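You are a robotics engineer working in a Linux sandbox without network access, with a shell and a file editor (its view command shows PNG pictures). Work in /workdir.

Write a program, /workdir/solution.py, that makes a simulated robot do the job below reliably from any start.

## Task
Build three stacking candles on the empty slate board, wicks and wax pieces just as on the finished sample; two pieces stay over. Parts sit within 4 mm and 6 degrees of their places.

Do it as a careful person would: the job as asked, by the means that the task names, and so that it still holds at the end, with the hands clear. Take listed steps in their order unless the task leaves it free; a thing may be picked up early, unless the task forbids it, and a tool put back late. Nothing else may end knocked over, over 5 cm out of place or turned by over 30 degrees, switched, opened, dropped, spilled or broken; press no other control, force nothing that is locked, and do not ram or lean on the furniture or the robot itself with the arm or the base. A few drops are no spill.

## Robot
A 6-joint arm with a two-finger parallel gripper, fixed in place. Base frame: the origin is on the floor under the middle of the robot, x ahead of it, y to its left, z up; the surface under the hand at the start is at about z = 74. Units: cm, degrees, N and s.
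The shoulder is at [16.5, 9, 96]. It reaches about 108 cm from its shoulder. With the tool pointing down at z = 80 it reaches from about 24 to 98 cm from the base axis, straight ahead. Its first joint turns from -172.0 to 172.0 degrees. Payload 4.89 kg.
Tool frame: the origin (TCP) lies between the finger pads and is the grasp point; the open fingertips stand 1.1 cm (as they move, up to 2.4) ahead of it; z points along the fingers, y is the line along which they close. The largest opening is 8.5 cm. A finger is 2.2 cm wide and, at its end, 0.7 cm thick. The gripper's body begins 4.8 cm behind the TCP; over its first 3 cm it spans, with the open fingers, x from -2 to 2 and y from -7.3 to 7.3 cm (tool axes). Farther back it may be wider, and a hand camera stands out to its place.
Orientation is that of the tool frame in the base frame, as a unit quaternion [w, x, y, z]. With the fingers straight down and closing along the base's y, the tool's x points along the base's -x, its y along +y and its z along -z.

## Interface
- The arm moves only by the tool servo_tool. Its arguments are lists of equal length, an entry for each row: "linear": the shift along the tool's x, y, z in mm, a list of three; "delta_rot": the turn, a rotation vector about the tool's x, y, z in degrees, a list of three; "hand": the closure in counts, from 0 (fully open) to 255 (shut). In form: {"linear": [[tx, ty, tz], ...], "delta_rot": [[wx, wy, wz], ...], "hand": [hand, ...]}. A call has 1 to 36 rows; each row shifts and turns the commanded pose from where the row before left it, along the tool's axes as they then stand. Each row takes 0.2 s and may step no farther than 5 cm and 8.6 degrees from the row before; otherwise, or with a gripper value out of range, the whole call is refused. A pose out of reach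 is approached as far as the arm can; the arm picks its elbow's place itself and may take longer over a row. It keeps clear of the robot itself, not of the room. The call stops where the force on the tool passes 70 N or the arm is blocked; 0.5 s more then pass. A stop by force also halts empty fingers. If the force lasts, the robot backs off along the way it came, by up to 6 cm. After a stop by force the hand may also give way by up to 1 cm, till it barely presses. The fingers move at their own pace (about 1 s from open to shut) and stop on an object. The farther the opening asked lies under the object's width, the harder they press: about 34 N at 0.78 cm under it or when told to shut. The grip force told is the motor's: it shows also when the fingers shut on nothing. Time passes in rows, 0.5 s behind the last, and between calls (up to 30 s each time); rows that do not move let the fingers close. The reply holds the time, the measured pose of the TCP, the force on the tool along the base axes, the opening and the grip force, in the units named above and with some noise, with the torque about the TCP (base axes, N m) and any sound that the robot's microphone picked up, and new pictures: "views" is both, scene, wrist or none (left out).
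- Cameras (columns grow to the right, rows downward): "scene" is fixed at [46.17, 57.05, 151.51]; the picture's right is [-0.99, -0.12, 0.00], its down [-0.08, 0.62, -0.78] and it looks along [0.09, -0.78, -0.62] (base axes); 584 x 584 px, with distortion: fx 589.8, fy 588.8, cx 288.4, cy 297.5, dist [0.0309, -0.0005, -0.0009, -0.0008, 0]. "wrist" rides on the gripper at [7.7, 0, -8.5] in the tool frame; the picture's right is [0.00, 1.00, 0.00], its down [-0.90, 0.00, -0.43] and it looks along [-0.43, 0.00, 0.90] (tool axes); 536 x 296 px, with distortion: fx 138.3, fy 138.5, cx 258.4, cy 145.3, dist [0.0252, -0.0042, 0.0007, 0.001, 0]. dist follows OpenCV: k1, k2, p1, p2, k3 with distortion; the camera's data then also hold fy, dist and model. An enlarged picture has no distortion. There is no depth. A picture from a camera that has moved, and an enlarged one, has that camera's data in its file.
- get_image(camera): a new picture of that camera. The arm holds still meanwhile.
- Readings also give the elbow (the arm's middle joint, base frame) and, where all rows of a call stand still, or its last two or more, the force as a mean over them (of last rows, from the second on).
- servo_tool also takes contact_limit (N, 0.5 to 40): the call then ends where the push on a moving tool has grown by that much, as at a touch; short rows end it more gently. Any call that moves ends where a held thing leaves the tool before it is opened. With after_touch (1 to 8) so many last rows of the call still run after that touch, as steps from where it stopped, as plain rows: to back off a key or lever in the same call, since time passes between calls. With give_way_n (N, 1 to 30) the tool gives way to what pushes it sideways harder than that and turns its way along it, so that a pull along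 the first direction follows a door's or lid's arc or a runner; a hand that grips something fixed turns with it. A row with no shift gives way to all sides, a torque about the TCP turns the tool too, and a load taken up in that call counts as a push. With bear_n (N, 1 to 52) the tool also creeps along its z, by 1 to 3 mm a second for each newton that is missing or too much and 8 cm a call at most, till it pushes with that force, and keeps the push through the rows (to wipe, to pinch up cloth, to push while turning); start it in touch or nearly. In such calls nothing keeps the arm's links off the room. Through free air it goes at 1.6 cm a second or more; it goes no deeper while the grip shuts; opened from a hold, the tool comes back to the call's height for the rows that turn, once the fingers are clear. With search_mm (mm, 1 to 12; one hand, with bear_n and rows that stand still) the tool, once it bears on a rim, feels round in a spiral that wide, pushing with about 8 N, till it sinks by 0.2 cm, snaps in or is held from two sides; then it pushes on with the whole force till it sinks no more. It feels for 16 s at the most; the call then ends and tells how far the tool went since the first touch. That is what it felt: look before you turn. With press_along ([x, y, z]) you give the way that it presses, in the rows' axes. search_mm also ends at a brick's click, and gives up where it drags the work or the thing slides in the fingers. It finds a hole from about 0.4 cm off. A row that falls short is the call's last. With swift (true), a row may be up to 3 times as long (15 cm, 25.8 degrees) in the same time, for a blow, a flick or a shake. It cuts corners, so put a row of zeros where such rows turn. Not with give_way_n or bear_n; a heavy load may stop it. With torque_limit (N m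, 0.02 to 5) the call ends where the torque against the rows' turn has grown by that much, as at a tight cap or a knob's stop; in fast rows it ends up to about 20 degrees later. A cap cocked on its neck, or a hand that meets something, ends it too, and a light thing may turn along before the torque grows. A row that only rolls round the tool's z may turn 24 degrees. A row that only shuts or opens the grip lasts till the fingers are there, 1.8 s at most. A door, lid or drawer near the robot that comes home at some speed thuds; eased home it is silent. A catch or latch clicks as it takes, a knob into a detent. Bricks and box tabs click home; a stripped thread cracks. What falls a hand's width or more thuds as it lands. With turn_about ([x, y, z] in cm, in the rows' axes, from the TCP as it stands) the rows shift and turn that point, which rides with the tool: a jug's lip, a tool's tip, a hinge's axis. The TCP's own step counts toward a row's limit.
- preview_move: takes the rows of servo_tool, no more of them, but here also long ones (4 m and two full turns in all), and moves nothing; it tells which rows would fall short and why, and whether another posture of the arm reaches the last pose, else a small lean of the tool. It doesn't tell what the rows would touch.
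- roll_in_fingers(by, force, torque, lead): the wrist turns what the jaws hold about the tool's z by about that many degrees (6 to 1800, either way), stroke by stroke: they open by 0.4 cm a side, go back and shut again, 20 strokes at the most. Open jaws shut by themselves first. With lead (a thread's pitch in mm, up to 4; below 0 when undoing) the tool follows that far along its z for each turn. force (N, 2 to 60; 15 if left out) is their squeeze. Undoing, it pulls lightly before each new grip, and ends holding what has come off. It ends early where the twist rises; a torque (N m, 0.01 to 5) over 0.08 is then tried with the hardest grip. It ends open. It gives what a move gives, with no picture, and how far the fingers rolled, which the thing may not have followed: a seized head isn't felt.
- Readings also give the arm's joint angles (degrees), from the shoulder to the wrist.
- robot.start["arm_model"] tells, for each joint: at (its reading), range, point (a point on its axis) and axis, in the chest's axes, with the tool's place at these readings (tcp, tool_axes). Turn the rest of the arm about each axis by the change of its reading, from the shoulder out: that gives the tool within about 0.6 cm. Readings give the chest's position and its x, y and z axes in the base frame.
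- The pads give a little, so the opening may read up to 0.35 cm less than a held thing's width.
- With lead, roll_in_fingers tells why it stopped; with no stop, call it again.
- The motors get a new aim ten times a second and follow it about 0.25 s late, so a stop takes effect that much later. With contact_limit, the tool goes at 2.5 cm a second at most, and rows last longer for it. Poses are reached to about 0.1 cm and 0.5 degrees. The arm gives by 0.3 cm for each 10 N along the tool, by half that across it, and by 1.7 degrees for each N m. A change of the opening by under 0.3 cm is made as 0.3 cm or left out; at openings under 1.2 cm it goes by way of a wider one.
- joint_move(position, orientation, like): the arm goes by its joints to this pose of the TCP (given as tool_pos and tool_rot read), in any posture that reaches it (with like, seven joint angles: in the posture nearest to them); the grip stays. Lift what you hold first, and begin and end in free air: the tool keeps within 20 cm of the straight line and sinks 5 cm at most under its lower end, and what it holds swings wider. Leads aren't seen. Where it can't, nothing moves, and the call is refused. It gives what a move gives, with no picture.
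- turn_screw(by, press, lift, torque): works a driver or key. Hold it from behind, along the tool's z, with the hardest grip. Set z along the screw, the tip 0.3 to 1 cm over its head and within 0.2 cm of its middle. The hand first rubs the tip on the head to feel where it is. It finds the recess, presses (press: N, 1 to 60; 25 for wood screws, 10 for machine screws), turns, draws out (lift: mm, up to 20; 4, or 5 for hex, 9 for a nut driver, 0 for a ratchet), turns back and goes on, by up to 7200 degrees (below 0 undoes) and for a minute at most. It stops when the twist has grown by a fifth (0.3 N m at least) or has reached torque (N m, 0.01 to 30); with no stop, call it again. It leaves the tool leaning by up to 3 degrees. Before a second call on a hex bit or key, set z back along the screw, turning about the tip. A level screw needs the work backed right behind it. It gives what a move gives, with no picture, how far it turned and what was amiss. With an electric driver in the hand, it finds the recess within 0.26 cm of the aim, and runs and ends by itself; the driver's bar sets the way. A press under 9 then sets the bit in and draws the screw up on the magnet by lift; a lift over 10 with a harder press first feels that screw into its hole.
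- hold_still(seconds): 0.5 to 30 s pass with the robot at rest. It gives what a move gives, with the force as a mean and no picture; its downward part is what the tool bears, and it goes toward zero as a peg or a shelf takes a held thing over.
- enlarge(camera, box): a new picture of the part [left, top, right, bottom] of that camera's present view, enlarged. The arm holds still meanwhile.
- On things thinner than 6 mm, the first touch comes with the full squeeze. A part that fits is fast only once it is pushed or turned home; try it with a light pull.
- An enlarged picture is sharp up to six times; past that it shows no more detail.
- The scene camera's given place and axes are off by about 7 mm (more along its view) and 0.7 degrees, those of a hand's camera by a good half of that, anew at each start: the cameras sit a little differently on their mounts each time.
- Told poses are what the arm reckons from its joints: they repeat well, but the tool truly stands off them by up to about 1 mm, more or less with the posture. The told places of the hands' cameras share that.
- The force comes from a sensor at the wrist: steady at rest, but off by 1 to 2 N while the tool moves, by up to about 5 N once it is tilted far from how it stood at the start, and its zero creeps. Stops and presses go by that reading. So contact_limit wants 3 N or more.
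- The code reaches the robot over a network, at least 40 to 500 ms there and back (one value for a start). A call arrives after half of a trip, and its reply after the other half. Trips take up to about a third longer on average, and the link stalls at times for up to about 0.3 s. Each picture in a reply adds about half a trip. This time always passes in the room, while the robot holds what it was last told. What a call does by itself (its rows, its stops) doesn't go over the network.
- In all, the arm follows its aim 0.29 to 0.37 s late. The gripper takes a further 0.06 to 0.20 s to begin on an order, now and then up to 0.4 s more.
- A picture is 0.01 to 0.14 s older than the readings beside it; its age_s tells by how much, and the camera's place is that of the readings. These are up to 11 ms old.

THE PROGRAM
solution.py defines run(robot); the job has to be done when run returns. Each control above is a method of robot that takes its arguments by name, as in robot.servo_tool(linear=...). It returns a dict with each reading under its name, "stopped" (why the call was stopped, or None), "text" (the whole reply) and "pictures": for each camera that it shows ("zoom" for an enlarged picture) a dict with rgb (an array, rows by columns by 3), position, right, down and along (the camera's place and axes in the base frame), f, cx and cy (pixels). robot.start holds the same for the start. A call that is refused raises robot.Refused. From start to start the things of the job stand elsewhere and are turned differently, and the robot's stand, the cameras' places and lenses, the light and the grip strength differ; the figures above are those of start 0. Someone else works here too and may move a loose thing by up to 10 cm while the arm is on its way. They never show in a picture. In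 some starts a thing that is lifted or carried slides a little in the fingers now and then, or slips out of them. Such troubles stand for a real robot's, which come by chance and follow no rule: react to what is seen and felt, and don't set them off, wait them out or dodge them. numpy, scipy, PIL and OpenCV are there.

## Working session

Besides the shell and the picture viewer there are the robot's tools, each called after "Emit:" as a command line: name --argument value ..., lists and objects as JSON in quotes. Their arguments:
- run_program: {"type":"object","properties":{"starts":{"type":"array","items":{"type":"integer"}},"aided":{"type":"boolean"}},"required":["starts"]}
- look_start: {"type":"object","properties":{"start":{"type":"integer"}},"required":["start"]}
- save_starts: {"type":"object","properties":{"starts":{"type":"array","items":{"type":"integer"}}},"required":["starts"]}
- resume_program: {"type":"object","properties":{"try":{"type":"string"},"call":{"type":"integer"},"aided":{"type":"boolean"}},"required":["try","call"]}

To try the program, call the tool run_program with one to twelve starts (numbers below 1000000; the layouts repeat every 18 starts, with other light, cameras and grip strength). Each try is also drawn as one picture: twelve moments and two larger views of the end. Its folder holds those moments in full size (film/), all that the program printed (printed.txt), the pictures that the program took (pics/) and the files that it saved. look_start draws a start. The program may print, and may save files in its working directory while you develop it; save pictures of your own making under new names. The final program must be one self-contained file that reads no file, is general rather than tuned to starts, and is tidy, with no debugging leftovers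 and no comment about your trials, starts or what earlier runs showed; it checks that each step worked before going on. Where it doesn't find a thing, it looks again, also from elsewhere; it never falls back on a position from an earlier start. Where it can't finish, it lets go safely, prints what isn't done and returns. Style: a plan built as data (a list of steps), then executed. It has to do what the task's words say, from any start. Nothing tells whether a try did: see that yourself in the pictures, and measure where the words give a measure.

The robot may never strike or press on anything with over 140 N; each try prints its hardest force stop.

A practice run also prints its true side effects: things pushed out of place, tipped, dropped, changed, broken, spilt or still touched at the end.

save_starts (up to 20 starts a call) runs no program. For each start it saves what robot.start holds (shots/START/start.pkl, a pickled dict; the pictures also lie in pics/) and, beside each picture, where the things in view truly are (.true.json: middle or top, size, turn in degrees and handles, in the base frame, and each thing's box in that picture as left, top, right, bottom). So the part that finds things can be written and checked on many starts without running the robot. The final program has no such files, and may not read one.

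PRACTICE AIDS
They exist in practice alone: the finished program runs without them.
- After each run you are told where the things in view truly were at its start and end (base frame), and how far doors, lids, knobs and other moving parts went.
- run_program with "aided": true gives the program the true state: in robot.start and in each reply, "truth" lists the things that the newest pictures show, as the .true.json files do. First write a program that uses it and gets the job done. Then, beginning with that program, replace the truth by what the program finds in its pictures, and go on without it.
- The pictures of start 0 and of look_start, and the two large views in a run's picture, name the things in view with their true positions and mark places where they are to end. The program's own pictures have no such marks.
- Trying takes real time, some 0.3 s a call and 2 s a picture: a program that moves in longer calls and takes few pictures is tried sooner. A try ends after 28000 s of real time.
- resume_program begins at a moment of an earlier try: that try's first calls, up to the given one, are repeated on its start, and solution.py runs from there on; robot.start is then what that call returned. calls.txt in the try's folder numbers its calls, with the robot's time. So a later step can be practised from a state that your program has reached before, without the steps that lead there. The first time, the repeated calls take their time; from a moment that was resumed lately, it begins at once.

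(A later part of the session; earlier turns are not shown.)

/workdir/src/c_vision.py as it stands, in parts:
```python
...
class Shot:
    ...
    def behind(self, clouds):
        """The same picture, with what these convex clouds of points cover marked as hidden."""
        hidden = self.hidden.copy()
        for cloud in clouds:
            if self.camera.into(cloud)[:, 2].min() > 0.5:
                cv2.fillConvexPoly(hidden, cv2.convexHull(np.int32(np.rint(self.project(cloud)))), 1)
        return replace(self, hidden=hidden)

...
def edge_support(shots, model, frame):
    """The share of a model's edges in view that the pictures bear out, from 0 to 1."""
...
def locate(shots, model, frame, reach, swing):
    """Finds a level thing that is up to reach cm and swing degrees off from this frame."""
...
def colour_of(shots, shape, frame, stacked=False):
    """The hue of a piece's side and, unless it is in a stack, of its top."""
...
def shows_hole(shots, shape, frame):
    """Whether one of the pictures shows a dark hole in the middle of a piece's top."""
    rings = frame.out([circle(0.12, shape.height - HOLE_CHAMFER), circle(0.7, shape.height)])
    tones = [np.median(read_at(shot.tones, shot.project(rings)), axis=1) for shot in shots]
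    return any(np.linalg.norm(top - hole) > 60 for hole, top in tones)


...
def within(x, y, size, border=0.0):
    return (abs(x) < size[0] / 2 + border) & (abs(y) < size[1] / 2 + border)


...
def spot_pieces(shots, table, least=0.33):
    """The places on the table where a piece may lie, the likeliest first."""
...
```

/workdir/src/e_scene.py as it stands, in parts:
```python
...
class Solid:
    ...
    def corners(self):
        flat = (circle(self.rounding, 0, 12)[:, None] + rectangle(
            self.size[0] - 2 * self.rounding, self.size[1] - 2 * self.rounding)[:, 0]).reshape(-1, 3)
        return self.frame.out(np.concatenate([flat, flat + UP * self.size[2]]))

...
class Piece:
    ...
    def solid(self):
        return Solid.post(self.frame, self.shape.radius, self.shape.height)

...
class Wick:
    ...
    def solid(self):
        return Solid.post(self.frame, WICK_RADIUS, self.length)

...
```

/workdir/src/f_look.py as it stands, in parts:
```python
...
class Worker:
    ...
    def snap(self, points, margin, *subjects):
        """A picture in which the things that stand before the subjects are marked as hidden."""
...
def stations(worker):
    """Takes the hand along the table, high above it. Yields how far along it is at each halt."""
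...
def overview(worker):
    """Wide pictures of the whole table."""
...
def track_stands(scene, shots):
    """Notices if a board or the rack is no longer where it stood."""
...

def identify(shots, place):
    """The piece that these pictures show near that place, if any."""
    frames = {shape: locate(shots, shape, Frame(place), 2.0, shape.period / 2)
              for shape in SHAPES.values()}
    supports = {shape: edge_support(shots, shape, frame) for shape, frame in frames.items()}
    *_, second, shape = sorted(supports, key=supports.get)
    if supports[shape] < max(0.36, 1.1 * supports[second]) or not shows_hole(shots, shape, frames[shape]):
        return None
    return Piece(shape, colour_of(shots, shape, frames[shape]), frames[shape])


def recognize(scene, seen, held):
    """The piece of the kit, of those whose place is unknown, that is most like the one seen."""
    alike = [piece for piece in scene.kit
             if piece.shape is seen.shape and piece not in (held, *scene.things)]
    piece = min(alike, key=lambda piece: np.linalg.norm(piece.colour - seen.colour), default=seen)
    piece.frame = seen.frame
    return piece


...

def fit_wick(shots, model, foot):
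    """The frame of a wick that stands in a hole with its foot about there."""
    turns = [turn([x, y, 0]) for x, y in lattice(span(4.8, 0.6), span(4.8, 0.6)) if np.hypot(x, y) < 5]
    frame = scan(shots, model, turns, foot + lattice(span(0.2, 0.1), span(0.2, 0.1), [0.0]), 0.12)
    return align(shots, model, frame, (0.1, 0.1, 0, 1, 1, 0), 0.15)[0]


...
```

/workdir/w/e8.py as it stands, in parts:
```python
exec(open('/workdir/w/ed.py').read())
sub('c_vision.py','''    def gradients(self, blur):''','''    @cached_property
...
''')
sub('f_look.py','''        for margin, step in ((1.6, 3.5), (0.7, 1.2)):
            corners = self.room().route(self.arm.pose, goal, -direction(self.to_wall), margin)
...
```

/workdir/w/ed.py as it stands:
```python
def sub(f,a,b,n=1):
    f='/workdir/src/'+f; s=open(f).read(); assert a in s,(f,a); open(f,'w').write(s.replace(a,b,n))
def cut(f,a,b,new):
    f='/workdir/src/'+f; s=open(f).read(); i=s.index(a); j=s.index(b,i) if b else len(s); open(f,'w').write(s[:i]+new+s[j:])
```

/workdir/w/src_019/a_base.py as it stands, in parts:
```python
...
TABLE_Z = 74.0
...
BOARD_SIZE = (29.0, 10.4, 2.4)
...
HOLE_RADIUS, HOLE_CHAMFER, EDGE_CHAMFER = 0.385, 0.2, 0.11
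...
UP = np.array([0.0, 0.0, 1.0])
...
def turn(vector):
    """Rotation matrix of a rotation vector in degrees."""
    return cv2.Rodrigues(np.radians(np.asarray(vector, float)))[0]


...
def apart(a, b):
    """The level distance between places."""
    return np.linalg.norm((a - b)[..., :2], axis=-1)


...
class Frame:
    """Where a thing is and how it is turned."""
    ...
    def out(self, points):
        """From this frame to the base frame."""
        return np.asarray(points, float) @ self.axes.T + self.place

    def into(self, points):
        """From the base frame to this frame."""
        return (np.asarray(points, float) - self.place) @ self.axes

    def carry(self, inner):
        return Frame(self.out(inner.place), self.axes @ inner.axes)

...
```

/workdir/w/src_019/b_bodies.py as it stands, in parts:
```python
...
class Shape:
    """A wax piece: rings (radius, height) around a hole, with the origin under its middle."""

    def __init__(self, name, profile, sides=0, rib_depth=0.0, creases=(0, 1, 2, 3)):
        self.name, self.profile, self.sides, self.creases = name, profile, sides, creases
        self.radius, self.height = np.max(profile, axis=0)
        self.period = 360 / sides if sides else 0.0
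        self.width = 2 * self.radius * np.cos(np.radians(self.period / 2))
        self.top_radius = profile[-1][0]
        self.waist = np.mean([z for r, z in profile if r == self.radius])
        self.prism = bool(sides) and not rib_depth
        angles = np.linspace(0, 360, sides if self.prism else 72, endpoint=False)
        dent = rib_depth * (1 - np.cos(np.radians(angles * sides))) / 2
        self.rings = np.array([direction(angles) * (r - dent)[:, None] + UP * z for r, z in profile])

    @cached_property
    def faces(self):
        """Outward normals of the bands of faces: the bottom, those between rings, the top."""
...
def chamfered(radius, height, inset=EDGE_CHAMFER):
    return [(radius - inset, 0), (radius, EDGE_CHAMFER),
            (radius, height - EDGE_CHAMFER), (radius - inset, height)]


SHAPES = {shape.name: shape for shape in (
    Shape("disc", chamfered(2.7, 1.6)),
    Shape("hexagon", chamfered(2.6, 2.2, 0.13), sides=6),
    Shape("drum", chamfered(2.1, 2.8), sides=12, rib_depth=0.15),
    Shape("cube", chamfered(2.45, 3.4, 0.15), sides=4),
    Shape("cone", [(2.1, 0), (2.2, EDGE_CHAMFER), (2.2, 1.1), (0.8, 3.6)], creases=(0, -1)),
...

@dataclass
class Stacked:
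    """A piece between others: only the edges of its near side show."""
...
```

View /workdir/w/a.png

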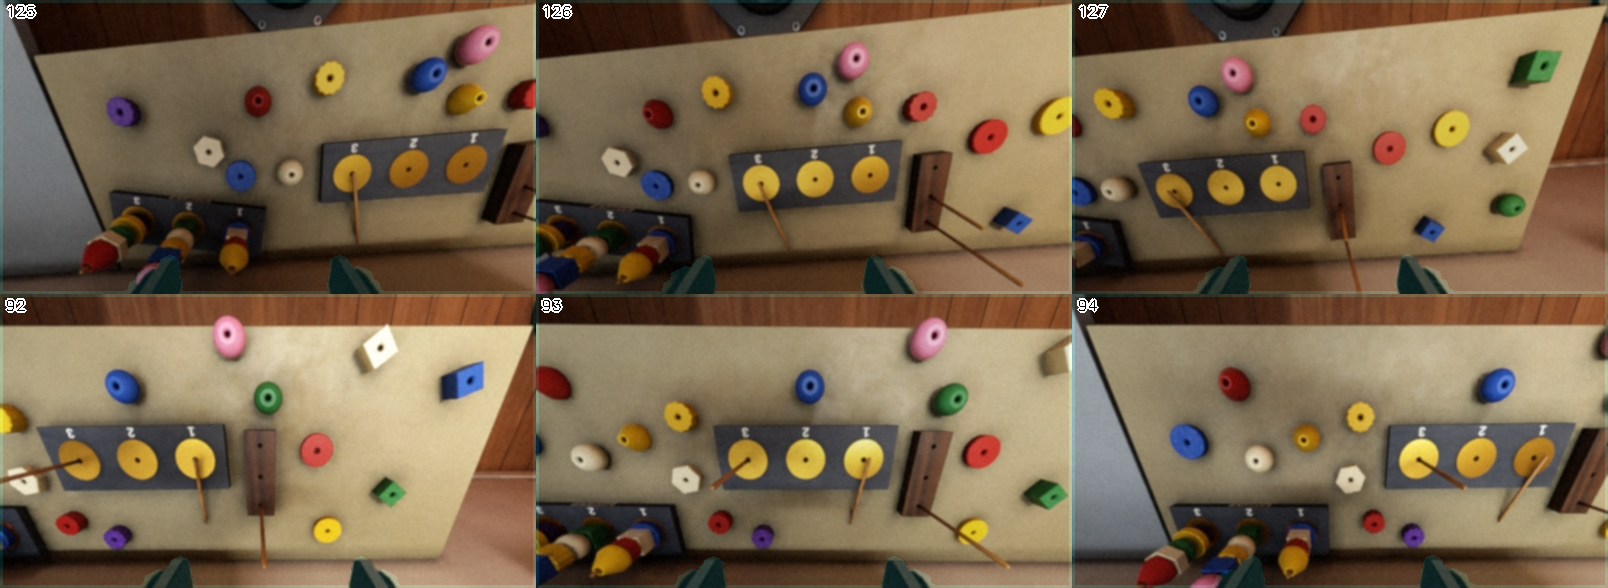

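```bash
cd /workdir; cp -r src w/src_021; cat > w/e9.py <<'E'
exec(open('/workdir/w/ed.py').read())
# --- shapes that can lie on their sides
sub('b_bodies.py','''    """A wax piece: rings (radius, height) around a hole, with the origin under its middle."""

    def __init__(self, name, profile, sides=0, rib_depth=0.0, creases=(0, 1, 2, 3)):
        self.name, self.profile, self.sides, self.creases = name, profile, sides, creases
''','''    """A wax piece: rings (radius, height) around a hole, with the origin under its middle.

    tilts are the angles from upright at which it can come to rest when it falls over.
    """

    def __init__(self, name, profile, sides=0, rib_depth=0.0, creases=(0, 1, 2, 3), tilts=()):
        self.name, self.profile, self.sides = name, profile, sides
        self.creases, self.tilts = creases, tilts
''')
cut('b_bodies.py','    Shape("drum"','@dataclass\nclass Stacked','''    Shape("drum", chamfered(2.1, 2.8), sides=12, rib_depth=0.15, tilts=[90]),
    Shape("cube", chamfered(2.45, 3.4, 0.15), sides=4, tilts=[90]),
    Shape("cone", [(2.1, 0), (2.2, EDGE_CHAMFER), (2.2, 1.1), (0.8, 3.6)],
          creases=(0, -1), tilts=[119]),
    Shape("ball", [(2.2 * np.cos(a), 1.9 + 2.2 * np.sin(a))
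                   for a in np.linspace(-1, 1, 15) * np.arcsin(1.9 / 2.2)],
          creases=(0, -1), tilts=[45, 60, 75, 90]))}


class Resting:
    """A piece that rests at this tilt, with the origin on the ground under its middle."""

    def __init__(self, shape, tilt):
        self.shape, self.swing = shape, 180 if tilt else shape.period / 2
        axes = turn([0, tilt, 0]) @ turn(UP * shape.period / 2)
        middle, lowest = axes[0, 2] * shape.height / 2, (shape.rings @ axes[2]).min()
        self.frame = Frame(np.array([-middle, 0, -lowest]), axes)

    def edges(self, eye):
        return self.frame.out(self.shape.edges(self.frame.into(eye)))


''')
cut('f_look.py','def identify(','def recognize(','''def identify(shots, places, models):
    """The piece that these pictures show, as one of these models and near one of these places."""
    fits = [(model, locate(shots, model, Frame(place), 2.0, model.swing))
            for model, place in itertools.product(models, places)]
    support, shape, frame = max(((edge_support(shots, model, frame), model.shape,
                                  frame.carry(model.frame)) for model, frame in fits),
                                key=lambda fit: fit[0])
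    if support > 0.36 and (frame.tilt > 30 or shows_hole(shots, shape, frame)):
        return Piece(shape, colour_of(shots, shape, frame), frame)
    return None


''')
cut('f_look.py','def recognize(','def fit_wick(','''def look_for_pieces(worker, wide, covers, models):
    """Looks closely, from two sides, wherever the wide pictures show something round and new."""
    scene = worker.scene
    places = spot_pieces([shot.behind(covers) for shot in wide], scene.table)
    doubtful = [piece for piece in scene.loose if apart(places, piece.middle).min(initial=9) > 1.2]
    scene.loose = [piece for piece in scene.loose if piece not in doubtful]
    places = [place for place in [*places, *[piece.middle for piece in doubtful]]
              if all(apart(place, piece.middle) > 2 for piece in scene.loose)]
    shots = [[] for _ in places]
    for along in stations(worker) if places else ():
        for place, views in zip(places, shots):
            if abs(np.clip(scene.table.into(place)[0], -43, 43) - along) < 22.1:
                views.append(worker.arm.snap([*place[:2], TABLE_Z + 2], 4.5).behind(covers))
    for place, views in zip(places, shots):
        on_board = within(*scene.board.into(place)[:2], BOARD_SIZE)
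        seen = identify(views, [*place[:2], scene.board.place[2] if on_board else TABLE_Z], models)
        if seen and all(apart(seen.middle, piece.middle) > 3 for piece in scene.loose):
            yield seen


def find_pieces(worker):
    scene, wide = worker.scene, overview(worker)
    track_stands(scene, wide)
    stands = [solid.corners() for solid in scene.stands()]
    upright = [Resting(shape, 0) for shape in SHAPES.values()]
    for seen in look_for_pieces(worker, wide, stands, upright):
        scene.loose.append(seen)


''')
E
echo
```

```text
(no output)
```

```bash
cd /workdir; ls; wc -l src/*; diff -r src w/src_021 && echo same; cat w/build.sh
```

```text
__pycache__
pics
runs
shots
solution.py
src
start0
w
  153 src/a_base.py
  152 src/b_bodies.py
  350 src/c_vision.py
  153 src/d_arm.py
  239 src/e_scene.py
  225 src/f_look.py
   86 src/g_sample.py
  244 src/h_handle.py
  273 src/i_steps.py
  119 src/j_plan.py
 1994 total
same
#!/bin/bash
cd /workdir; python - "$@" <<'P'
import glob,sys
parts=[open(f).read().strip('\n') for f in sorted(glob.glob('src/[a-z]_*.py'))+sys.argv[1:]]
open('solution.py','w').write('\n\n\n'.join(parts)+'\n')
P
python -m py_compile solution.py; wc -l solution.py
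```

```bash
cd /workdir; cat src/a_base.py src/b_bodies.py src/c_vision.py
```

```text
"""Builds three stacking candles on the empty slate board, just as on the finished sample.

The hand camera finds the table and the things on it, is calibrated on the board and reads the
sample. From that a list of steps is made and carried out. The hand works leaning, so that a wick
passes beside the gripper and each piece can be carried all the way down to its seat.

Units are cm, degrees and N, in the base frame. A hand pose is the array [x, y, z, heading, lean]:
the place of the TCP, the direction that the fingers lean towards, and their angle from plumb.
"""
import heapq
import itertools
from contextlib import suppress
from dataclasses import dataclass, field, replace
from functools import cached_property
from typing import Callable

import cv2
import numpy as np
from scipy.optimize import linear_sum_assignment
from scipy.spatial.transform import Rotation

# The workplace and the kit.
TABLE_Z = 74.0
TABLE_SIZE = (116.3, 39.8)
SILL_DEPTH, SILL_UNDER, SILL_TOP = 9.2, 23.7, 26.6
WINDOW_DEPTH = 5.0
BOARD_SIZE = (29.0, 10.4, 2.4)
SOCKET_PITCH, SOCKET_DEPTH, NUMBER_OFFSET = 9.5, 1.55, 4.3
SAUCER_RADIUS, SAUCER_RISE = 3.19, 0.15
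RACK_SIZE = (14.2, 4.9, 3.0)
RACK_PITCH, RACK_DEPTH = 5.0, 2.2
WICK_RADIUS, WICK_TIP, WICK_TAPER, WICK_LENGTHS = 0.3, 0.16, 0.35, (14.1, 16.7, 19.9)
WICK_SURPLUS = 2.7  # by how much a wick is longer than its stack of pieces
HEIGHT_STEP = 0.2  # the heights of all pieces are multiples of this
TURN_STEP = 15.0  # the sample's turns are read to the nearest multiple of this
SPARE_PIECES = 2
PLACE_LIMIT, TURN_LIMIT = 0.4, 6.0  # how far a piece may be off
HOLE_RADIUS, HOLE_CHAMFER, EDGE_CHAMFER = 0.385, 0.2, 0.11

# The robot.
UPPER_ARM, FOREARM, WRIST_SIDE, WRIST_LINK, WRIST_TO_TCP = 42.5, 39.2, 13.3, 10.0, 24.2
SWING_LIMIT = 108.0  # where the first joint would take the arm into the robot's body
FULL_OPENING, COUNTS_PER_CM = 8.5, 30.0
FINGER_WIDTH, MAX_ROWS = 2.2, 36
MOUNT_SPREAD = (0.4, 0.4, 0.4, 0.5, 0.5, 0.5, 0.008)  # the camera's place, turn and focal length

UP = np.array([0.0, 0.0, 1.0])


class Failed(Exception):
    """A step did not work out."""


# ---------------------------------------------------------------------------------- geometry

def unit(v):
    return v / np.maximum(np.linalg.norm(v, axis=-1, keepdims=True), 1e-9)


def direction(angle):
    """Level unit vector(s) at this angle from the base's x."""
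    a = np.radians(angle)
    return np.stack([np.cos(a), np.sin(a), np.zeros_like(a)], axis=-1)


def angle_of(v):
    return float(np.degrees(np.arctan2(v[1], v[0])))


def wrap(angle, period=360.0):
    return (angle + period / 2) % period - period / 2


def turn(vector):
    """Rotation matrix of a rotation vector in degrees."""
    return cv2.Rodrigues(np.radians(np.asarray(vector, float)))[0]


def span(reach, step):
    """Values from -reach to reach, about a step apart, with 0 among them."""
    n = round(reach / step)
    return np.linspace(-reach, reach, 2 * n + 1) if n else np.zeros(1)


def apart(a, b):
    """The level distance between places."""
    return np.linalg.norm((a - b)[..., :2], axis=-1)


def lattice(*values):
    return np.stack(np.meshgrid(*values, indexing="ij"), axis=-1).reshape(-1, len(values))


@dataclass
class Frame:
    """Where a thing is and how it is turned."""
    place: np.ndarray
    axes: np.ndarray = field(default_factory=lambda: np.eye(3))

    @staticmethod
    def level(place, yaw):
        return Frame(np.asarray(place, float), turn(UP * yaw))

    @property
    def yaw(self):
        return angle_of(self.axes[:, 0])

    @property
    def tilt(self):
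        return float(np.degrees(np.arccos(np.clip(self.axes[2, 2], -1, 1))))

    def out(self, points):
        """From this frame to the base frame."""
        return np.asarray(points, float) @ self.axes.T + self.place

    def into(self, points):
        """From the base frame to this frame."""
        return (np.asarray(points, float) - self.place) @ self.axes

    def carry(self, inner):
        return Frame(self.out(inner.place), self.axes @ inner.axes)

    def relative(self, outer):
        return Frame(self.into(outer.place), self.axes.T @ outer.axes)


def tool_frame(pose):
    ahead, lean = direction(pose[3]), np.radians(pose[4])
    x = -ahead * np.cos(lean) - UP * np.sin(lean)
    z = ahead * np.sin(lean) - UP * np.cos(lean)
    return Frame(np.array(pose[:3], float), np.stack([x, np.cross(z, x), z], axis=1))


def hand_pose(place, heading, lean):
    return np.array([*place, heading, lean], float)


def putting(spot, target, heading, lean):
    """The hand pose that puts this spot of the tool frame at the target."""
    return hand_pose(target - tool_frame([0, 0, 0, heading, lean]).out(spot), heading, lean)


def shifted(pose, shift):
    return pose + np.array([*shift, 0.0, 0.0])


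def between(start, end, step, turn_step):
    """The poses on the straight way from one pose to another, without the first."""
    change = end - start
    count = max(np.linalg.norm(change[:3]) / step, np.linalg.norm(change[3:]) / turn_step, 1)
    return np.linspace(start, end, int(np.ceil(count)) + 1)[1:]


# ---------------------------------------------------------------------------- models of things
# A model tells which of its edges a camera sees, as line segments in the model's own frame.

def loop(points):
    return np.stack([points, np.roll(points, -1, axis=0)], axis=1)


def circle(radius, z, count=36):
    return direction(np.arange(count) * 360 / count) * radius + UP * z


def silhouette(points, eye):
    """The outline of a convex cloud of points."""
    sight = unit(points.mean(axis=0) - eye)
    across = np.linalg.svd(sight[None])[2][1:]
    flat = (points - eye) @ across.T / ((points - eye) @ sight)[:, None]
    return loop(points[cv2.convexHull(flat.astype(np.float32), returnPoints=False)[:, 0]])


class Shape:
    """A wax piece: rings (radius, height) around a hole, with the origin under its middle."""

    def __init__(self, name, profile, sides=0, rib_depth=0.0, creases=(0, 1, 2, 3)):
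        self.name, self.profile, self.sides, self.creases = name, profile, sides, creases
        self.radius, self.height = np.max(profile, axis=0)
        self.period = 360 / sides if sides else 0.0
        self.width = 2 * self.radius * np.cos(np.radians(self.period / 2))
        self.top_radius = profile[-1][0]
        self.waist = np.mean([z for r, z in profile if r == self.radius])
        self.prism = bool(sides) and not rib_depth
        angles = np.linspace(0, 360, sides if self.prism else 72, endpoint=False)
        dent = rib_depth * (1 - np.cos(np.radians(angles * sides))) / 2
        self.rings = np.array([direction(angles) * (r - dent)[:, None] + UP * z for r, z in profile])

    @cached_property
    def faces(self):
        """Outward normals of the bands of faces: the bottom, those between rings, the top."""
        around = np.roll(self.rings, -1, axis=1) - self.rings
        bands = np.cross(around[:-1], np.diff(self.rings, axis=0))
        cap = np.broadcast_to(UP, (1, *bands.shape[1:]))
        return np.concatenate([-cap, bands, cap])

    def skin(self, with_top):
        """Points and normals around the middle of its side, and on its top."""
        around = circle(1.0, 0)
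        radius = np.interp(self.height / 2, *np.transpose(self.profile)[::-1])
        side = around * radius * self.width / (2 * self.radius) + UP * self.height / 2
        top = circle(max(0.6 * self.top_radius, 0.75), self.height)[:len(around) * with_top]
        return np.concatenate([side, top]), np.concatenate([around, np.tile(UP, (len(top), 1))])

    def outline(self, eye):
        hull = silhouette(self.rings.reshape(-1, 3), eye)
        if self.prism or not self.sides:
            return hull
        found = [hull[abs(hull[:, 0, 2] - hull[:, 1, 2]) > 1]]
        for ring, outward in ((self.rings[1], -1), (self.rings[2], 1)):
            sight = eye - ring
            found.append(loop(ring)[((ring * sight)[:, :2].sum(-1) > 0) != (sight[:, 2] * outward > 0)])
        return np.concatenate(found)

    def edges(self, eye):
        found = [self.outline(eye)]
        for k in self.creases:
            sight = eye - self.rings[k]
            k %= len(self.rings)
            found.append(loop(self.rings[k])[((self.faces[k:k + 2] * sight).sum(-1) > 0).all(0)])
        if self.prism:
            facing = (self.faces[2] * (eye - self.rings[1])).sum(-1) > 0
            found.append(self.rings[1:3].swapaxes(0, 1)[facing & np.roll(facing, 1)])
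        for z, outward in ((0.0, -1), (self.height, 1)):
            rise = (eye[2] - z) * outward
            if rise > 0:
                throat = circle(HOLE_RADIUS, z - outward * HOLE_CHAMFER)
                at_mouth = throat + (eye - throat) * HOLE_CHAMFER / (rise + HOLE_CHAMFER)
                visible = np.linalg.norm(at_mouth[:, :2], axis=1) < HOLE_RADIUS + HOLE_CHAMFER
                found += [loop(circle(HOLE_RADIUS + HOLE_CHAMFER, z)), loop(throat)[visible]]
        return np.concatenate(found)


def chamfered(radius, height, inset=EDGE_CHAMFER):
    return [(radius - inset, 0), (radius, EDGE_CHAMFER),
            (radius, height - EDGE_CHAMFER), (radius - inset, height)]


SHAPES = {shape.name: shape for shape in (
    Shape("disc", chamfered(2.7, 1.6)),
    Shape("hexagon", chamfered(2.6, 2.2, 0.13), sides=6),
    Shape("drum", chamfered(2.1, 2.8), sides=12, rib_depth=0.15),
    Shape("cube", chamfered(2.45, 3.4, 0.15), sides=4),
    Shape("cone", [(2.1, 0), (2.2, EDGE_CHAMFER), (2.2, 1.1), (0.8, 3.6)], creases=(0, -1)),
    Shape("ball", [(2.2 * np.cos(a), 1.9 + 2.2 * np.sin(a))
                   for a in np.linspace(-1, 1, 15) * np.arcsin(1.9 / 2.2)], creases=(0, -1)))}


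@dataclass
class Stacked:
    """A piece between others: only the edges of its near side show."""
    shape: Shape

    def edges(self, eye):
        edges = self.shape.edges(eye)
        middles = edges.mean(axis=1)[:, :2]
        return edges[(middles @ unit(eye[:2]) > -0.7) & (np.linalg.norm(middles, axis=1) > 0.7)]


@dataclass
class Stick:
    """The stretch between two heights of a wick, which is tapered at both ends."""
    length: float
    low: float
    high: float

    def edges(self, eye):
        profile = [0, WICK_TAPER, self.length - WICK_TAPER, self.length]
        heights = np.clip(profile, self.low, self.high)
        radii = np.interp(heights, profile, [WICK_TIP, WICK_RADIUS, WICK_RADIUS, WICK_TIP])
        outline = silhouette(np.concatenate([circle(r, z) for r, z in zip(radii, heights)]), eye)
        z = outline[:, :, 2]
        return outline[(z[:, 0] != z[:, 1]) | (z[:, 0] == 0) | (z[:, 0] == self.length)]


@dataclass
class Lines:
    """Edges that show from wherever the camera looks, and the outline of a body, if it has one."""
    segments: np.ndarray
    body: np.ndarray = None

    def edges(self, eye):
        if self.body is None:
            return self.segments
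        outline = silhouette(self.body, eye)
        return np.concatenate([self.segments, outline[outline[:, :, 2].min(axis=1) < -1]])


def rectangle(length, width, z=0.0):
    corners = np.array([[-1, 1, 0], [-1, -1, 0], [1, -1, 0], [1, 1, 0]]) * [length / 2, width / 2, 0]
    return loop(corners + UP * z)


def block(size, top=0.0):
    return np.concatenate([rectangle(*size[:2], z)[:, 0] for z in (top, -size[2])])


# Table, boards and rack have their origin in the middle of their top and x along their length.
# The table's y points to the wall; a board's numbers are on its -y side and count along x.
SOCKETS = np.outer([-1, 0, 1], [SOCKET_PITCH, 0, 0])
RACK_HOLES = np.outer([-1, 0, 1], [RACK_PITCH, 0, 0])
TABLE_EDGES = Lines(rectangle(*TABLE_SIZE)[:3])
RACK_EDGES = Lines(rectangle(*RACK_SIZE[:2]), block(RACK_SIZE))
SAUCERS = Lines(np.concatenate([loop(circle(SAUCER_RADIUS, 0, 72) + s) for s in SOCKETS]))
BOARD_EDGES = Lines(np.concatenate([SAUCERS.segments, rectangle(*BOARD_SIZE[:2], -SAUCER_RISE)]),
                    block(BOARD_SIZE, -SAUCER_RISE))
# ------------------------------------------------------------------------------------ pictures

def read_at(image, pixels):
    grid = np.clip(pixels, -1e4, 1e4).astype(np.float32).reshape(len(pixels), -1, 2)
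    values = cv2.remap(image, grid, None, cv2.INTER_LINEAR, borderMode=cv2.BORDER_REPLICATE)
    return values.reshape(*pixels.shape[:-1], 3)


def tones_of(rgb):
    """The picture with its shadows lifted, so that edges in them count as well."""
    return np.float32(20 * np.sqrt(rgb * 160 / max(np.percentile(rgb, 90), 60) + 12))


@dataclass
class Shot:
    """A picture and its camera, whose axes are the picture's right, down and along."""
    rgb: np.ndarray
    tones: np.ndarray
    camera: Frame
    focal: float
    centre: np.ndarray
    hidden: np.ndarray

    @staticmethod
    def of(picture):
        u, _, v = np.linalg.svd(np.stack([picture[k] for k in ("right", "down", "along")], axis=1))
        rgb = cv2.GaussianBlur(picture["rgb"].astype(np.float32), (0, 0), 0.7)
        rim = np.pad(np.zeros(np.subtract(rgb.shape[:2], 6), np.uint8), 3, constant_values=1)
        return Shot(rgb, tones_of(rgb), Frame(np.array(picture["position"], float), u @ v),
                    picture["f"], np.array([picture["cx"], picture["cy"]]), rim)

    def behind(self, clouds):
        """The same picture, with what these convex clouds of points cover marked as hidden."""
        hidden = self.hidden.copy()
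        for cloud in clouds:
            if self.camera.into(cloud)[:, 2].min() > 0.5:
                cv2.fillConvexPoly(hidden, cv2.convexHull(np.int32(np.rint(self.project(cloud)))), 1)
        return replace(self, hidden=hidden)

    def behind_spheres(self, spheres):
        rims = unit(lattice([-1, 0, 1], [-1, 0, 1], [-1, 0, 1]))
        return self.behind(spheres[:, None, :3] + (spheres[:, None, 3:] + 0.15) * rims)

    def corrected(self, mount):
        """The same picture, with the camera shifted, turned and its focal length scaled."""
        camera = self.camera.carry(Frame(mount[:3], turn(mount[3:6])))
        return replace(self, camera=camera, focal=self.focal * (1 + mount[6]))

    def project(self, points):
        seen = self.camera.into(points)
        return self.centre + self.focal * seen[..., :2] / np.maximum(seen[..., 2:], 1e-3)

    def cells(self, pixels):
        """The rows and columns of these pixels, or of the picture's rim where they lie beyond."""
        cells = np.clip(np.rint(pixels[..., ::-1]), 0, np.subtract(self.hidden.shape, 1))
        return tuple(np.moveaxis(cells.astype(int), -1, 0))

    def shows(self, pixels):
        return self.hidden[self.cells(pixels)] == 0

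    def pixels_per_cm(self, place):
        return self.focal / max(self.camera.into(place)[2], 1.0)

    @cached_property
    def grain(self):
        """The usual strength of the edges that are only noise."""
        slopes = np.gradient(cv2.blur(self.tones, (1, 3)), axis=1)
        return float(np.median(np.linalg.norm(slopes, axis=2)))

    def gradients(self, blur):
        """The products xx, xy and yy of the colour gradient, per pixel."""
        image = cv2.GaussianBlur(self.tones, (0, 0), blur)
        dy, dx = np.gradient(image * blur, axis=(0, 1))
        return np.stack([(dx * dx).sum(-1), (dx * dy).sum(-1), (dy * dy).sum(-1)], axis=-1)


def trace(shot, segments, frame, count):
    """About count points along these segments of a thing, with their normals in the picture."""
    ends = shot.project(frame.out(segments))
    lengths = np.linalg.norm(np.diff(shot.camera.into(frame.out(segments)), axis=1)[:, 0], axis=1)
    lengths *= np.sqrt(np.maximum(1e-4, 1 - (unit(np.diff(segments, axis=1)[:, 0]) * unit(
        frame.into(shot.camera.place) - segments[:, 0])).sum(-1) ** 2))
    total = np.cumsum(lengths)
    marks = (np.arange(count) + 0.5) / count * total[-1]
    index = np.searchsorted(total, marks)
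    part = ((total[index] - marks) / lengths[index])[:, None]
    points = segments[index, 0] * part + segments[index, 1] * (1 - part)
    return points, unit(ends[index, 1] - ends[index, 0]) @ np.array([[0.0, -1.0], [1.0, 0.0]])


def visible_edges(shot, model, frame, count=240):
    return trace(shot, model.edges(frame.into(shot.camera.place)), frame, count)


def nearest_edges(shot, pixels, normals, reach):
    """How far along each normal the best colour edge lies, and how strong it is."""
    offsets = span(reach + 1, 0.5)
    line = pixels[:, None] + offsets[:, None] * normals[:, None]
    along = normals[:, None, ::-1] * [1.5, -1.5]
    colours = sum(read_at(shot.tones, line + k * along) for k in (-1, 0, 1)) / 3
    slope = np.linalg.norm(np.gradient(colours, 0.5, axis=1), axis=2)
    peak = (slope[:, 1:-1] >= slope[:, :-2]) & (slope[:, 1:-1] > slope[:, 2:])
    merit = peak * np.sqrt(slope[:, 1:-1]) * np.exp(-0.5 * (offsets[1:-1] / reach) ** 2)
    best = merit.argmax(axis=1) + 1
    before, top, after = (slope[np.arange(len(best)), best + k] for k in (-1, 0, 1))
    fraction = np.clip(0.5 * (after - before) / (2 * top - before - after + 1e-6), -0.5, 0.5)
    return offsets[best] + 0.5 * fraction, top * (merit.max(axis=1) > 0) * shot.shows(pixels)


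def edge_support(shots, model, frame):
    """The share of a model's edges in view that the pictures bear out, from 0 to 1."""
    shares = []
    for shot in shots:
        points, normals = visible_edges(shot, model, frame)
        pixels = shot.project(frame.out(points))
        slack = max(0.8, 0.035 * shot.pixels_per_cm(frame.place))
        offset, strength = nearest_edges(shot, pixels, normals, 2.5 * slack)
        power = np.maximum(strength - 2 * shot.grain, 0) ** 2
        share = power / (power + 4) * np.exp(-0.5 * (offset / slack) ** 2)
        shares.append(share[shot.shows(pixels)])
    shares = np.concatenate(shares)
    return float(shares.sum() / max(len(shares), 100))


def edge_scores(shots, model, turns, places, step):
    """How well the pictures show a model's edges at these turns and places, about a step apart."""
    scores = np.zeros((len(turns), len(places)))
    middle = places.mean(axis=0)
    for shot in shots:
        gradients = shot.gradients(max(0.8, 0.45 * step * shot.pixels_per_cm(middle)))
        for k, axes in enumerate(turns):
            points, normals = visible_edges(shot, model, Frame(middle, axes), 120)
            pixels = shot.project(points @ axes.T + places[:, None])
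            xx, xy, yy = np.moveaxis(gradients[shot.cells(pixels)], -1, 0)
            x, y = normals.T
            across = xx * x * x + 2 * xy * x * y + yy * y * y
            strength = np.sqrt(np.maximum(across - 6 * (xx + yy - across), 0))
            scores[k] += (shot.shows(pixels) * strength / (strength + 6)).mean(axis=1)
    return scores / len(shots)


def scan(shots, model, turns, places, step):
    scores = edge_scores(shots, model, turns, places, step)
    k, j = np.unravel_index(scores.argmax(), scores.shape)
    return Frame(places[j], turns[k])


def align(shots, model, frame, spread, reach, basis=np.eye(3), mount_spread=np.zeros(7)):
    """Fits a model's edges to the pictures, looking for them up to reach cm away.

    spread tells how far the frame may be off: along and about the axes of basis. mount_spread
    tells the same of the camera. Gives the frame and the correction of the camera's mount.
    """
    spreads = np.array([*spread, *mount_spread], float)
    free = np.flatnonzero(spreads)
    change = np.zeros(len(spreads))

    def moved(x):
        return Frame(frame.place + basis @ x[:3], turn(basis @ x[3:6]) @ frame.axes)

    def misfit(x, matches):
        now = moved(x)
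        return np.concatenate([((shot.corrected(x[6:]).project(now.out(points)) - pixels) * normals)
                               .sum(-1) for shot, points, pixels, normals in matches])

    for radius in np.geomspace(max(2.0, reach * shots[0].pixels_per_cm(frame.place)), 2.0, 6):
        matches, trust = [], []
        for shot in shots:
            view = shot.corrected(change[6:])
            points, normals = visible_edges(view, model, moved(change))
            pixels = view.project(moved(change).out(points))
            offset, strength = nearest_edges(view, pixels, normals, radius)
            matches.append((shot, points, pixels + offset[:, None] * normals, normals))
            trust.append(strength ** 2 / (strength ** 2 + 16))
        for _ in range(3):
            error = misfit(change, matches)
            slopes = np.stack([misfit(change + 1e-3 * np.eye(len(change))[k], matches) - error
                               for k in free], axis=1) * 1e3
            weight = np.concatenate(trust) / (1 + (error / (0.35 * radius)) ** 2) ** 2 / radius ** 2
            prior = 1 / spreads[free] ** 2
            change[free] -= np.linalg.solve((slopes.T * weight) @ slopes + np.diag(prior),
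                                            (slopes.T * weight) @ error + prior * change[free])
    return moved(change), change[6:]


def locate(shots, model, frame, reach, swing):
    """Finds a level thing that is up to reach cm and swing degrees off from this frame."""
    extent, step = abs(model.edges(UP * 50 + 20)[..., :2]).max(), np.inf
    while step > 0.2:
        step = max(reach / 5, 0.12)
        yaw_step = np.degrees(1.3 * step / extent)
        frame = scan(shots, model, [turn(UP * yaw) @ frame.axes for yaw in span(swing, yaw_step)],
                     frame.place + lattice(span(reach, step), span(reach, step), [0.0]), step)
        reach, swing = 1.5 * step, min(swing, 1.2 * yaw_step)
    return align(shots, model, frame, (0.3, 0.3, 0, 0, 0, 2 * swing), 0.2)[0]


def hue_of(rgb):
    """A vector that tells a colour apart from others, however bright the light."""
    grey = np.mean(rgb, axis=-1, keepdims=True)
    return (rgb - grey) / (np.linalg.norm(rgb - grey, axis=-1, keepdims=True) + 0.15 * grey + 1)


def colour_of(shots, shape, frame, stacked=False):
    """The hue of a piece's side and, unless it is in a stack, of its top."""
    points, normals = shape.skin(with_top=not stacked)
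    colours = []
    for shot in shots:
        pixels = shot.project(frame.out(points))
        facing = (normals * unit(frame.into(shot.camera.place) - points)).sum(axis=1)
        colours.append(read_at(shot.rgb, pixels)[shot.shows(pixels) & (facing > 0.8 * facing.max())])
    colours = np.concatenate(colours)
    return hue_of(np.median(colours, axis=0)) if len(colours) else np.zeros(3)


def shows_hole(shots, shape, frame):
    """Whether one of the pictures shows a dark hole in the middle of a piece's top."""
    rings = frame.out([circle(0.12, shape.height - HOLE_CHAMFER), circle(0.7, shape.height)])
    tones = [np.median(read_at(shot.tones, shot.project(rings)), axis=1) for shot in shots]
    return any(np.linalg.norm(top - hole) > 60 for hole, top in tones)


# ------------------------------------------------------------------------- views from straight up

def soft(value, threshold, width):
    """Near 1 above the threshold and near 0 below it."""
    return 0.5 + 0.5 * np.tanh((value - threshold) / width)


@dataclass
class TopView:
    """A level plane as seen from straight above: log colours, by the x and y of a frame."""
    frame: Frame
    cell: float
    points: np.ndarray
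    colour: np.ndarray
    known: np.ndarray

    @staticmethod
    def of(shots, frame, size, cell, relative=True):
        """The mean of the pictures; relative colours are those against the plane's usual one."""
        xs, ys = span(size[0] / 2, cell), span(size[1] / 2, cell)
        points = frame.out(lattice(xs, ys, [0.0]).reshape(len(xs), len(ys), 3))
        colour, weight = np.zeros(points.shape), np.zeros((len(xs), len(ys), 1))
        for shot in shots:
            pixels = shot.project(points)
            seen, logs = shot.shows(pixels), np.log(read_at(shot.rgb, pixels) + 6)
            if seen.any():
                share = (seen / ((points - shot.camera.place) ** 2).sum(axis=-1))[..., None]
                colour += share * (logs - relative * np.median(logs[seen], axis=0))
                weight += share
        return TopView(frame, cell, points, colour / np.maximum(weight, 1e-12), weight[..., 0] > 0)

    def best_match(self, layers, size, allowed=True):
        """The level frame where the patterns (functions of x and y) fit their maps best."""
        reach = span(round(np.hypot(*size) / 2 / self.cell + 4) * self.cell, self.cell)
        offsets = lattice(reach, reach, [0.0]).reshape(len(reach), len(reach), 3)
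        best = (-np.inf, None)
        for yaw in np.arange(0, 180, 90 * self.cell / max(size)):
            x, y, _ = np.moveaxis(offsets @ turn(UP * yaw), -1, 0)
            score = sum(cv2.filter2D(np.float32(image), -1, np.float32(pattern(x, y)),
                                     borderType=cv2.BORDER_CONSTANT) for image, pattern in layers)
            score = np.where(allowed, score * self.cell ** 2 / (size[0] * size[1]), -np.inf)
            if score.max() > best[0]:
                spot = self.points[np.unravel_index(score.argmax(), score.shape)]
                best = (float(score.max()), Frame.level(spot, self.frame.yaw + yaw))
        return best


def within(x, y, size, border=0.0):
    return (abs(x) < size[0] / 2 + border) & (abs(y) < size[1] / 2 + border)


def slab(size, border):
    """The pattern of a rectangle that stands out from a border around it."""
    return lambda x, y: 2.0 * within(x, y, size) - within(x, y, size, border)


def saucers(x, y):
    return np.hypot(x - SOCKET_PITCH * np.clip(np.rint(x / SOCKET_PITCH), -1, 1), y) < SAUCER_RADIUS


def spot_table(shots):
    """The table: a khaki rectangle on a red floor, with the wall on the side away from the robot."""
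    evidence = 0
    for shot in shots:
        view = TopView.of([shot], Frame(UP * TABLE_Z), (280, 280), 1.5, relative=False)
        red, green, blue = np.moveaxis(view.colour, -1, 0)
        khaki = soft(green - 0.68 * red - 0.32 * blue, -0.065, 0.02) * soft(red - blue, 0.2, 0.06)
        evidence += view.known * soft(red, np.log(45), 0.1) * (2 * khaki - 1)
    score, table = view.best_match([(evidence, slab(TABLE_SIZE, 4.5))], TABLE_SIZE)
    if table.axes[:, 1] @ table.place < 0:
        table = Frame.level(table.place, table.yaw + 180)
    return score / len(shots), table


def spot_board(view, apart_from=None):
    """A slate board with brass saucers; the empty one shows them best."""
    red, _, blue = np.moveaxis(view.colour, -1, 0)
    slate = soft(blue - red, 0.25, 0.08) * soft(-red, 0.2, 0.1)
    brass = soft(red - blue, 0.45, 0.1)
    allowed = apart_from is None or ~within(
        *np.moveaxis(apart_from.into(view.points), -1, 0)[:2], 1.8 * np.array(BOARD_SIZE))
    return view.best_match([(slate, lambda x, y: slab(BOARD_SIZE, 1.2)(x, y) - saucers(x, y)),
                            (brass, saucers)], BOARD_SIZE[:2], allowed)


def spot_rack(view):
    red, green, _ = np.moveaxis(view.colour, -1, 0)
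    walnut = soft(red - green, 0.1, 0.05) * soft(-green, 0.25, 0.1) * soft(green - red, -0.8, 0.1)
    walnut *= view.frame.into(view.points)[..., 1] < TABLE_SIZE[1] / 2 - 4.5
    return view.best_match([(walnut, slab(RACK_SIZE, 1.2))], RACK_SIZE[:2])


def numbered(shots, board):
    """The board's frame, turned so that the printed numbers are on its -y side."""
    def print_contrast(frame):
        patch = lattice(span(0.4, 0.1), span(0.6, 0.1), [0.0]) - [0, NUMBER_OFFSET, 0]
        contrasts = [0.0]
        for shot, socket in itertools.product(shots, SOCKETS):
            pixels = shot.project(frame.out([socket + patch + [dx, 0, 0] for dx in (0, -2.2, 2.2)]))
            if shot.shows(pixels).all() and frame.into(shot.camera.place)[1] < 15:
                number, *beside = np.log(read_at(shot.rgb, pixels).min(axis=-1).mean(axis=-1) + 6)
                contrasts.append(np.clip(number - max(beside), 0, 0.5))
        return sum(contrasts)

    return max((board, Frame.level(board.place, board.yaw + 180)), key=print_contrast)


def roundness(view):
    """How far colour edges close in around each spot as those of a piece do, from 0 to 1."""
    dx, dy = np.gradient(cv2.GaussianBlur(view.colour, (0, 0), 0.8), view.cell, axis=(0, 1))
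    edges = ((dx + 1j * dy) ** 2).sum(axis=-1) * cv2.erode(np.uint8(view.known), np.ones((5, 5)))
    edges /= abs(edges) + 0.3 ** 2
    reach = span(10 * view.cell, view.cell)
    offsets = reach[:, None] + 1j * reach
    ring = (abs(abs(offsets) - 2.2) < 0.8) * np.exp(2j * np.angle(offsets))
    return sum(cv2.filter2D(np.float32(part(edges)), -1, np.float32(part(ring)),
                            borderType=cv2.BORDER_CONSTANT) for part in (np.real, np.imag)
               ) / abs(ring).sum()


def spot_pieces(shots, table, least=0.33):
    """The places on the table where a piece may lie, the likeliest first."""
    plane = Frame(table.place + UP * 2.0, table.axes)
    views = [TopView.of([shot], plane, np.add(TABLE_SIZE, 8), 0.35) for shot in shots]
    score = np.max([roundness(view) for view in views], axis=0)
    score *= within(*np.moveaxis(plane.into(views[0].points), -1, 0)[:2], TABLE_SIZE)
    peaks = score >= np.maximum(least, cv2.dilate(score, np.ones((15, 15))))
    return views[0].points[peaks][np.argsort(-score[peaks])] - UP * 2.0
```

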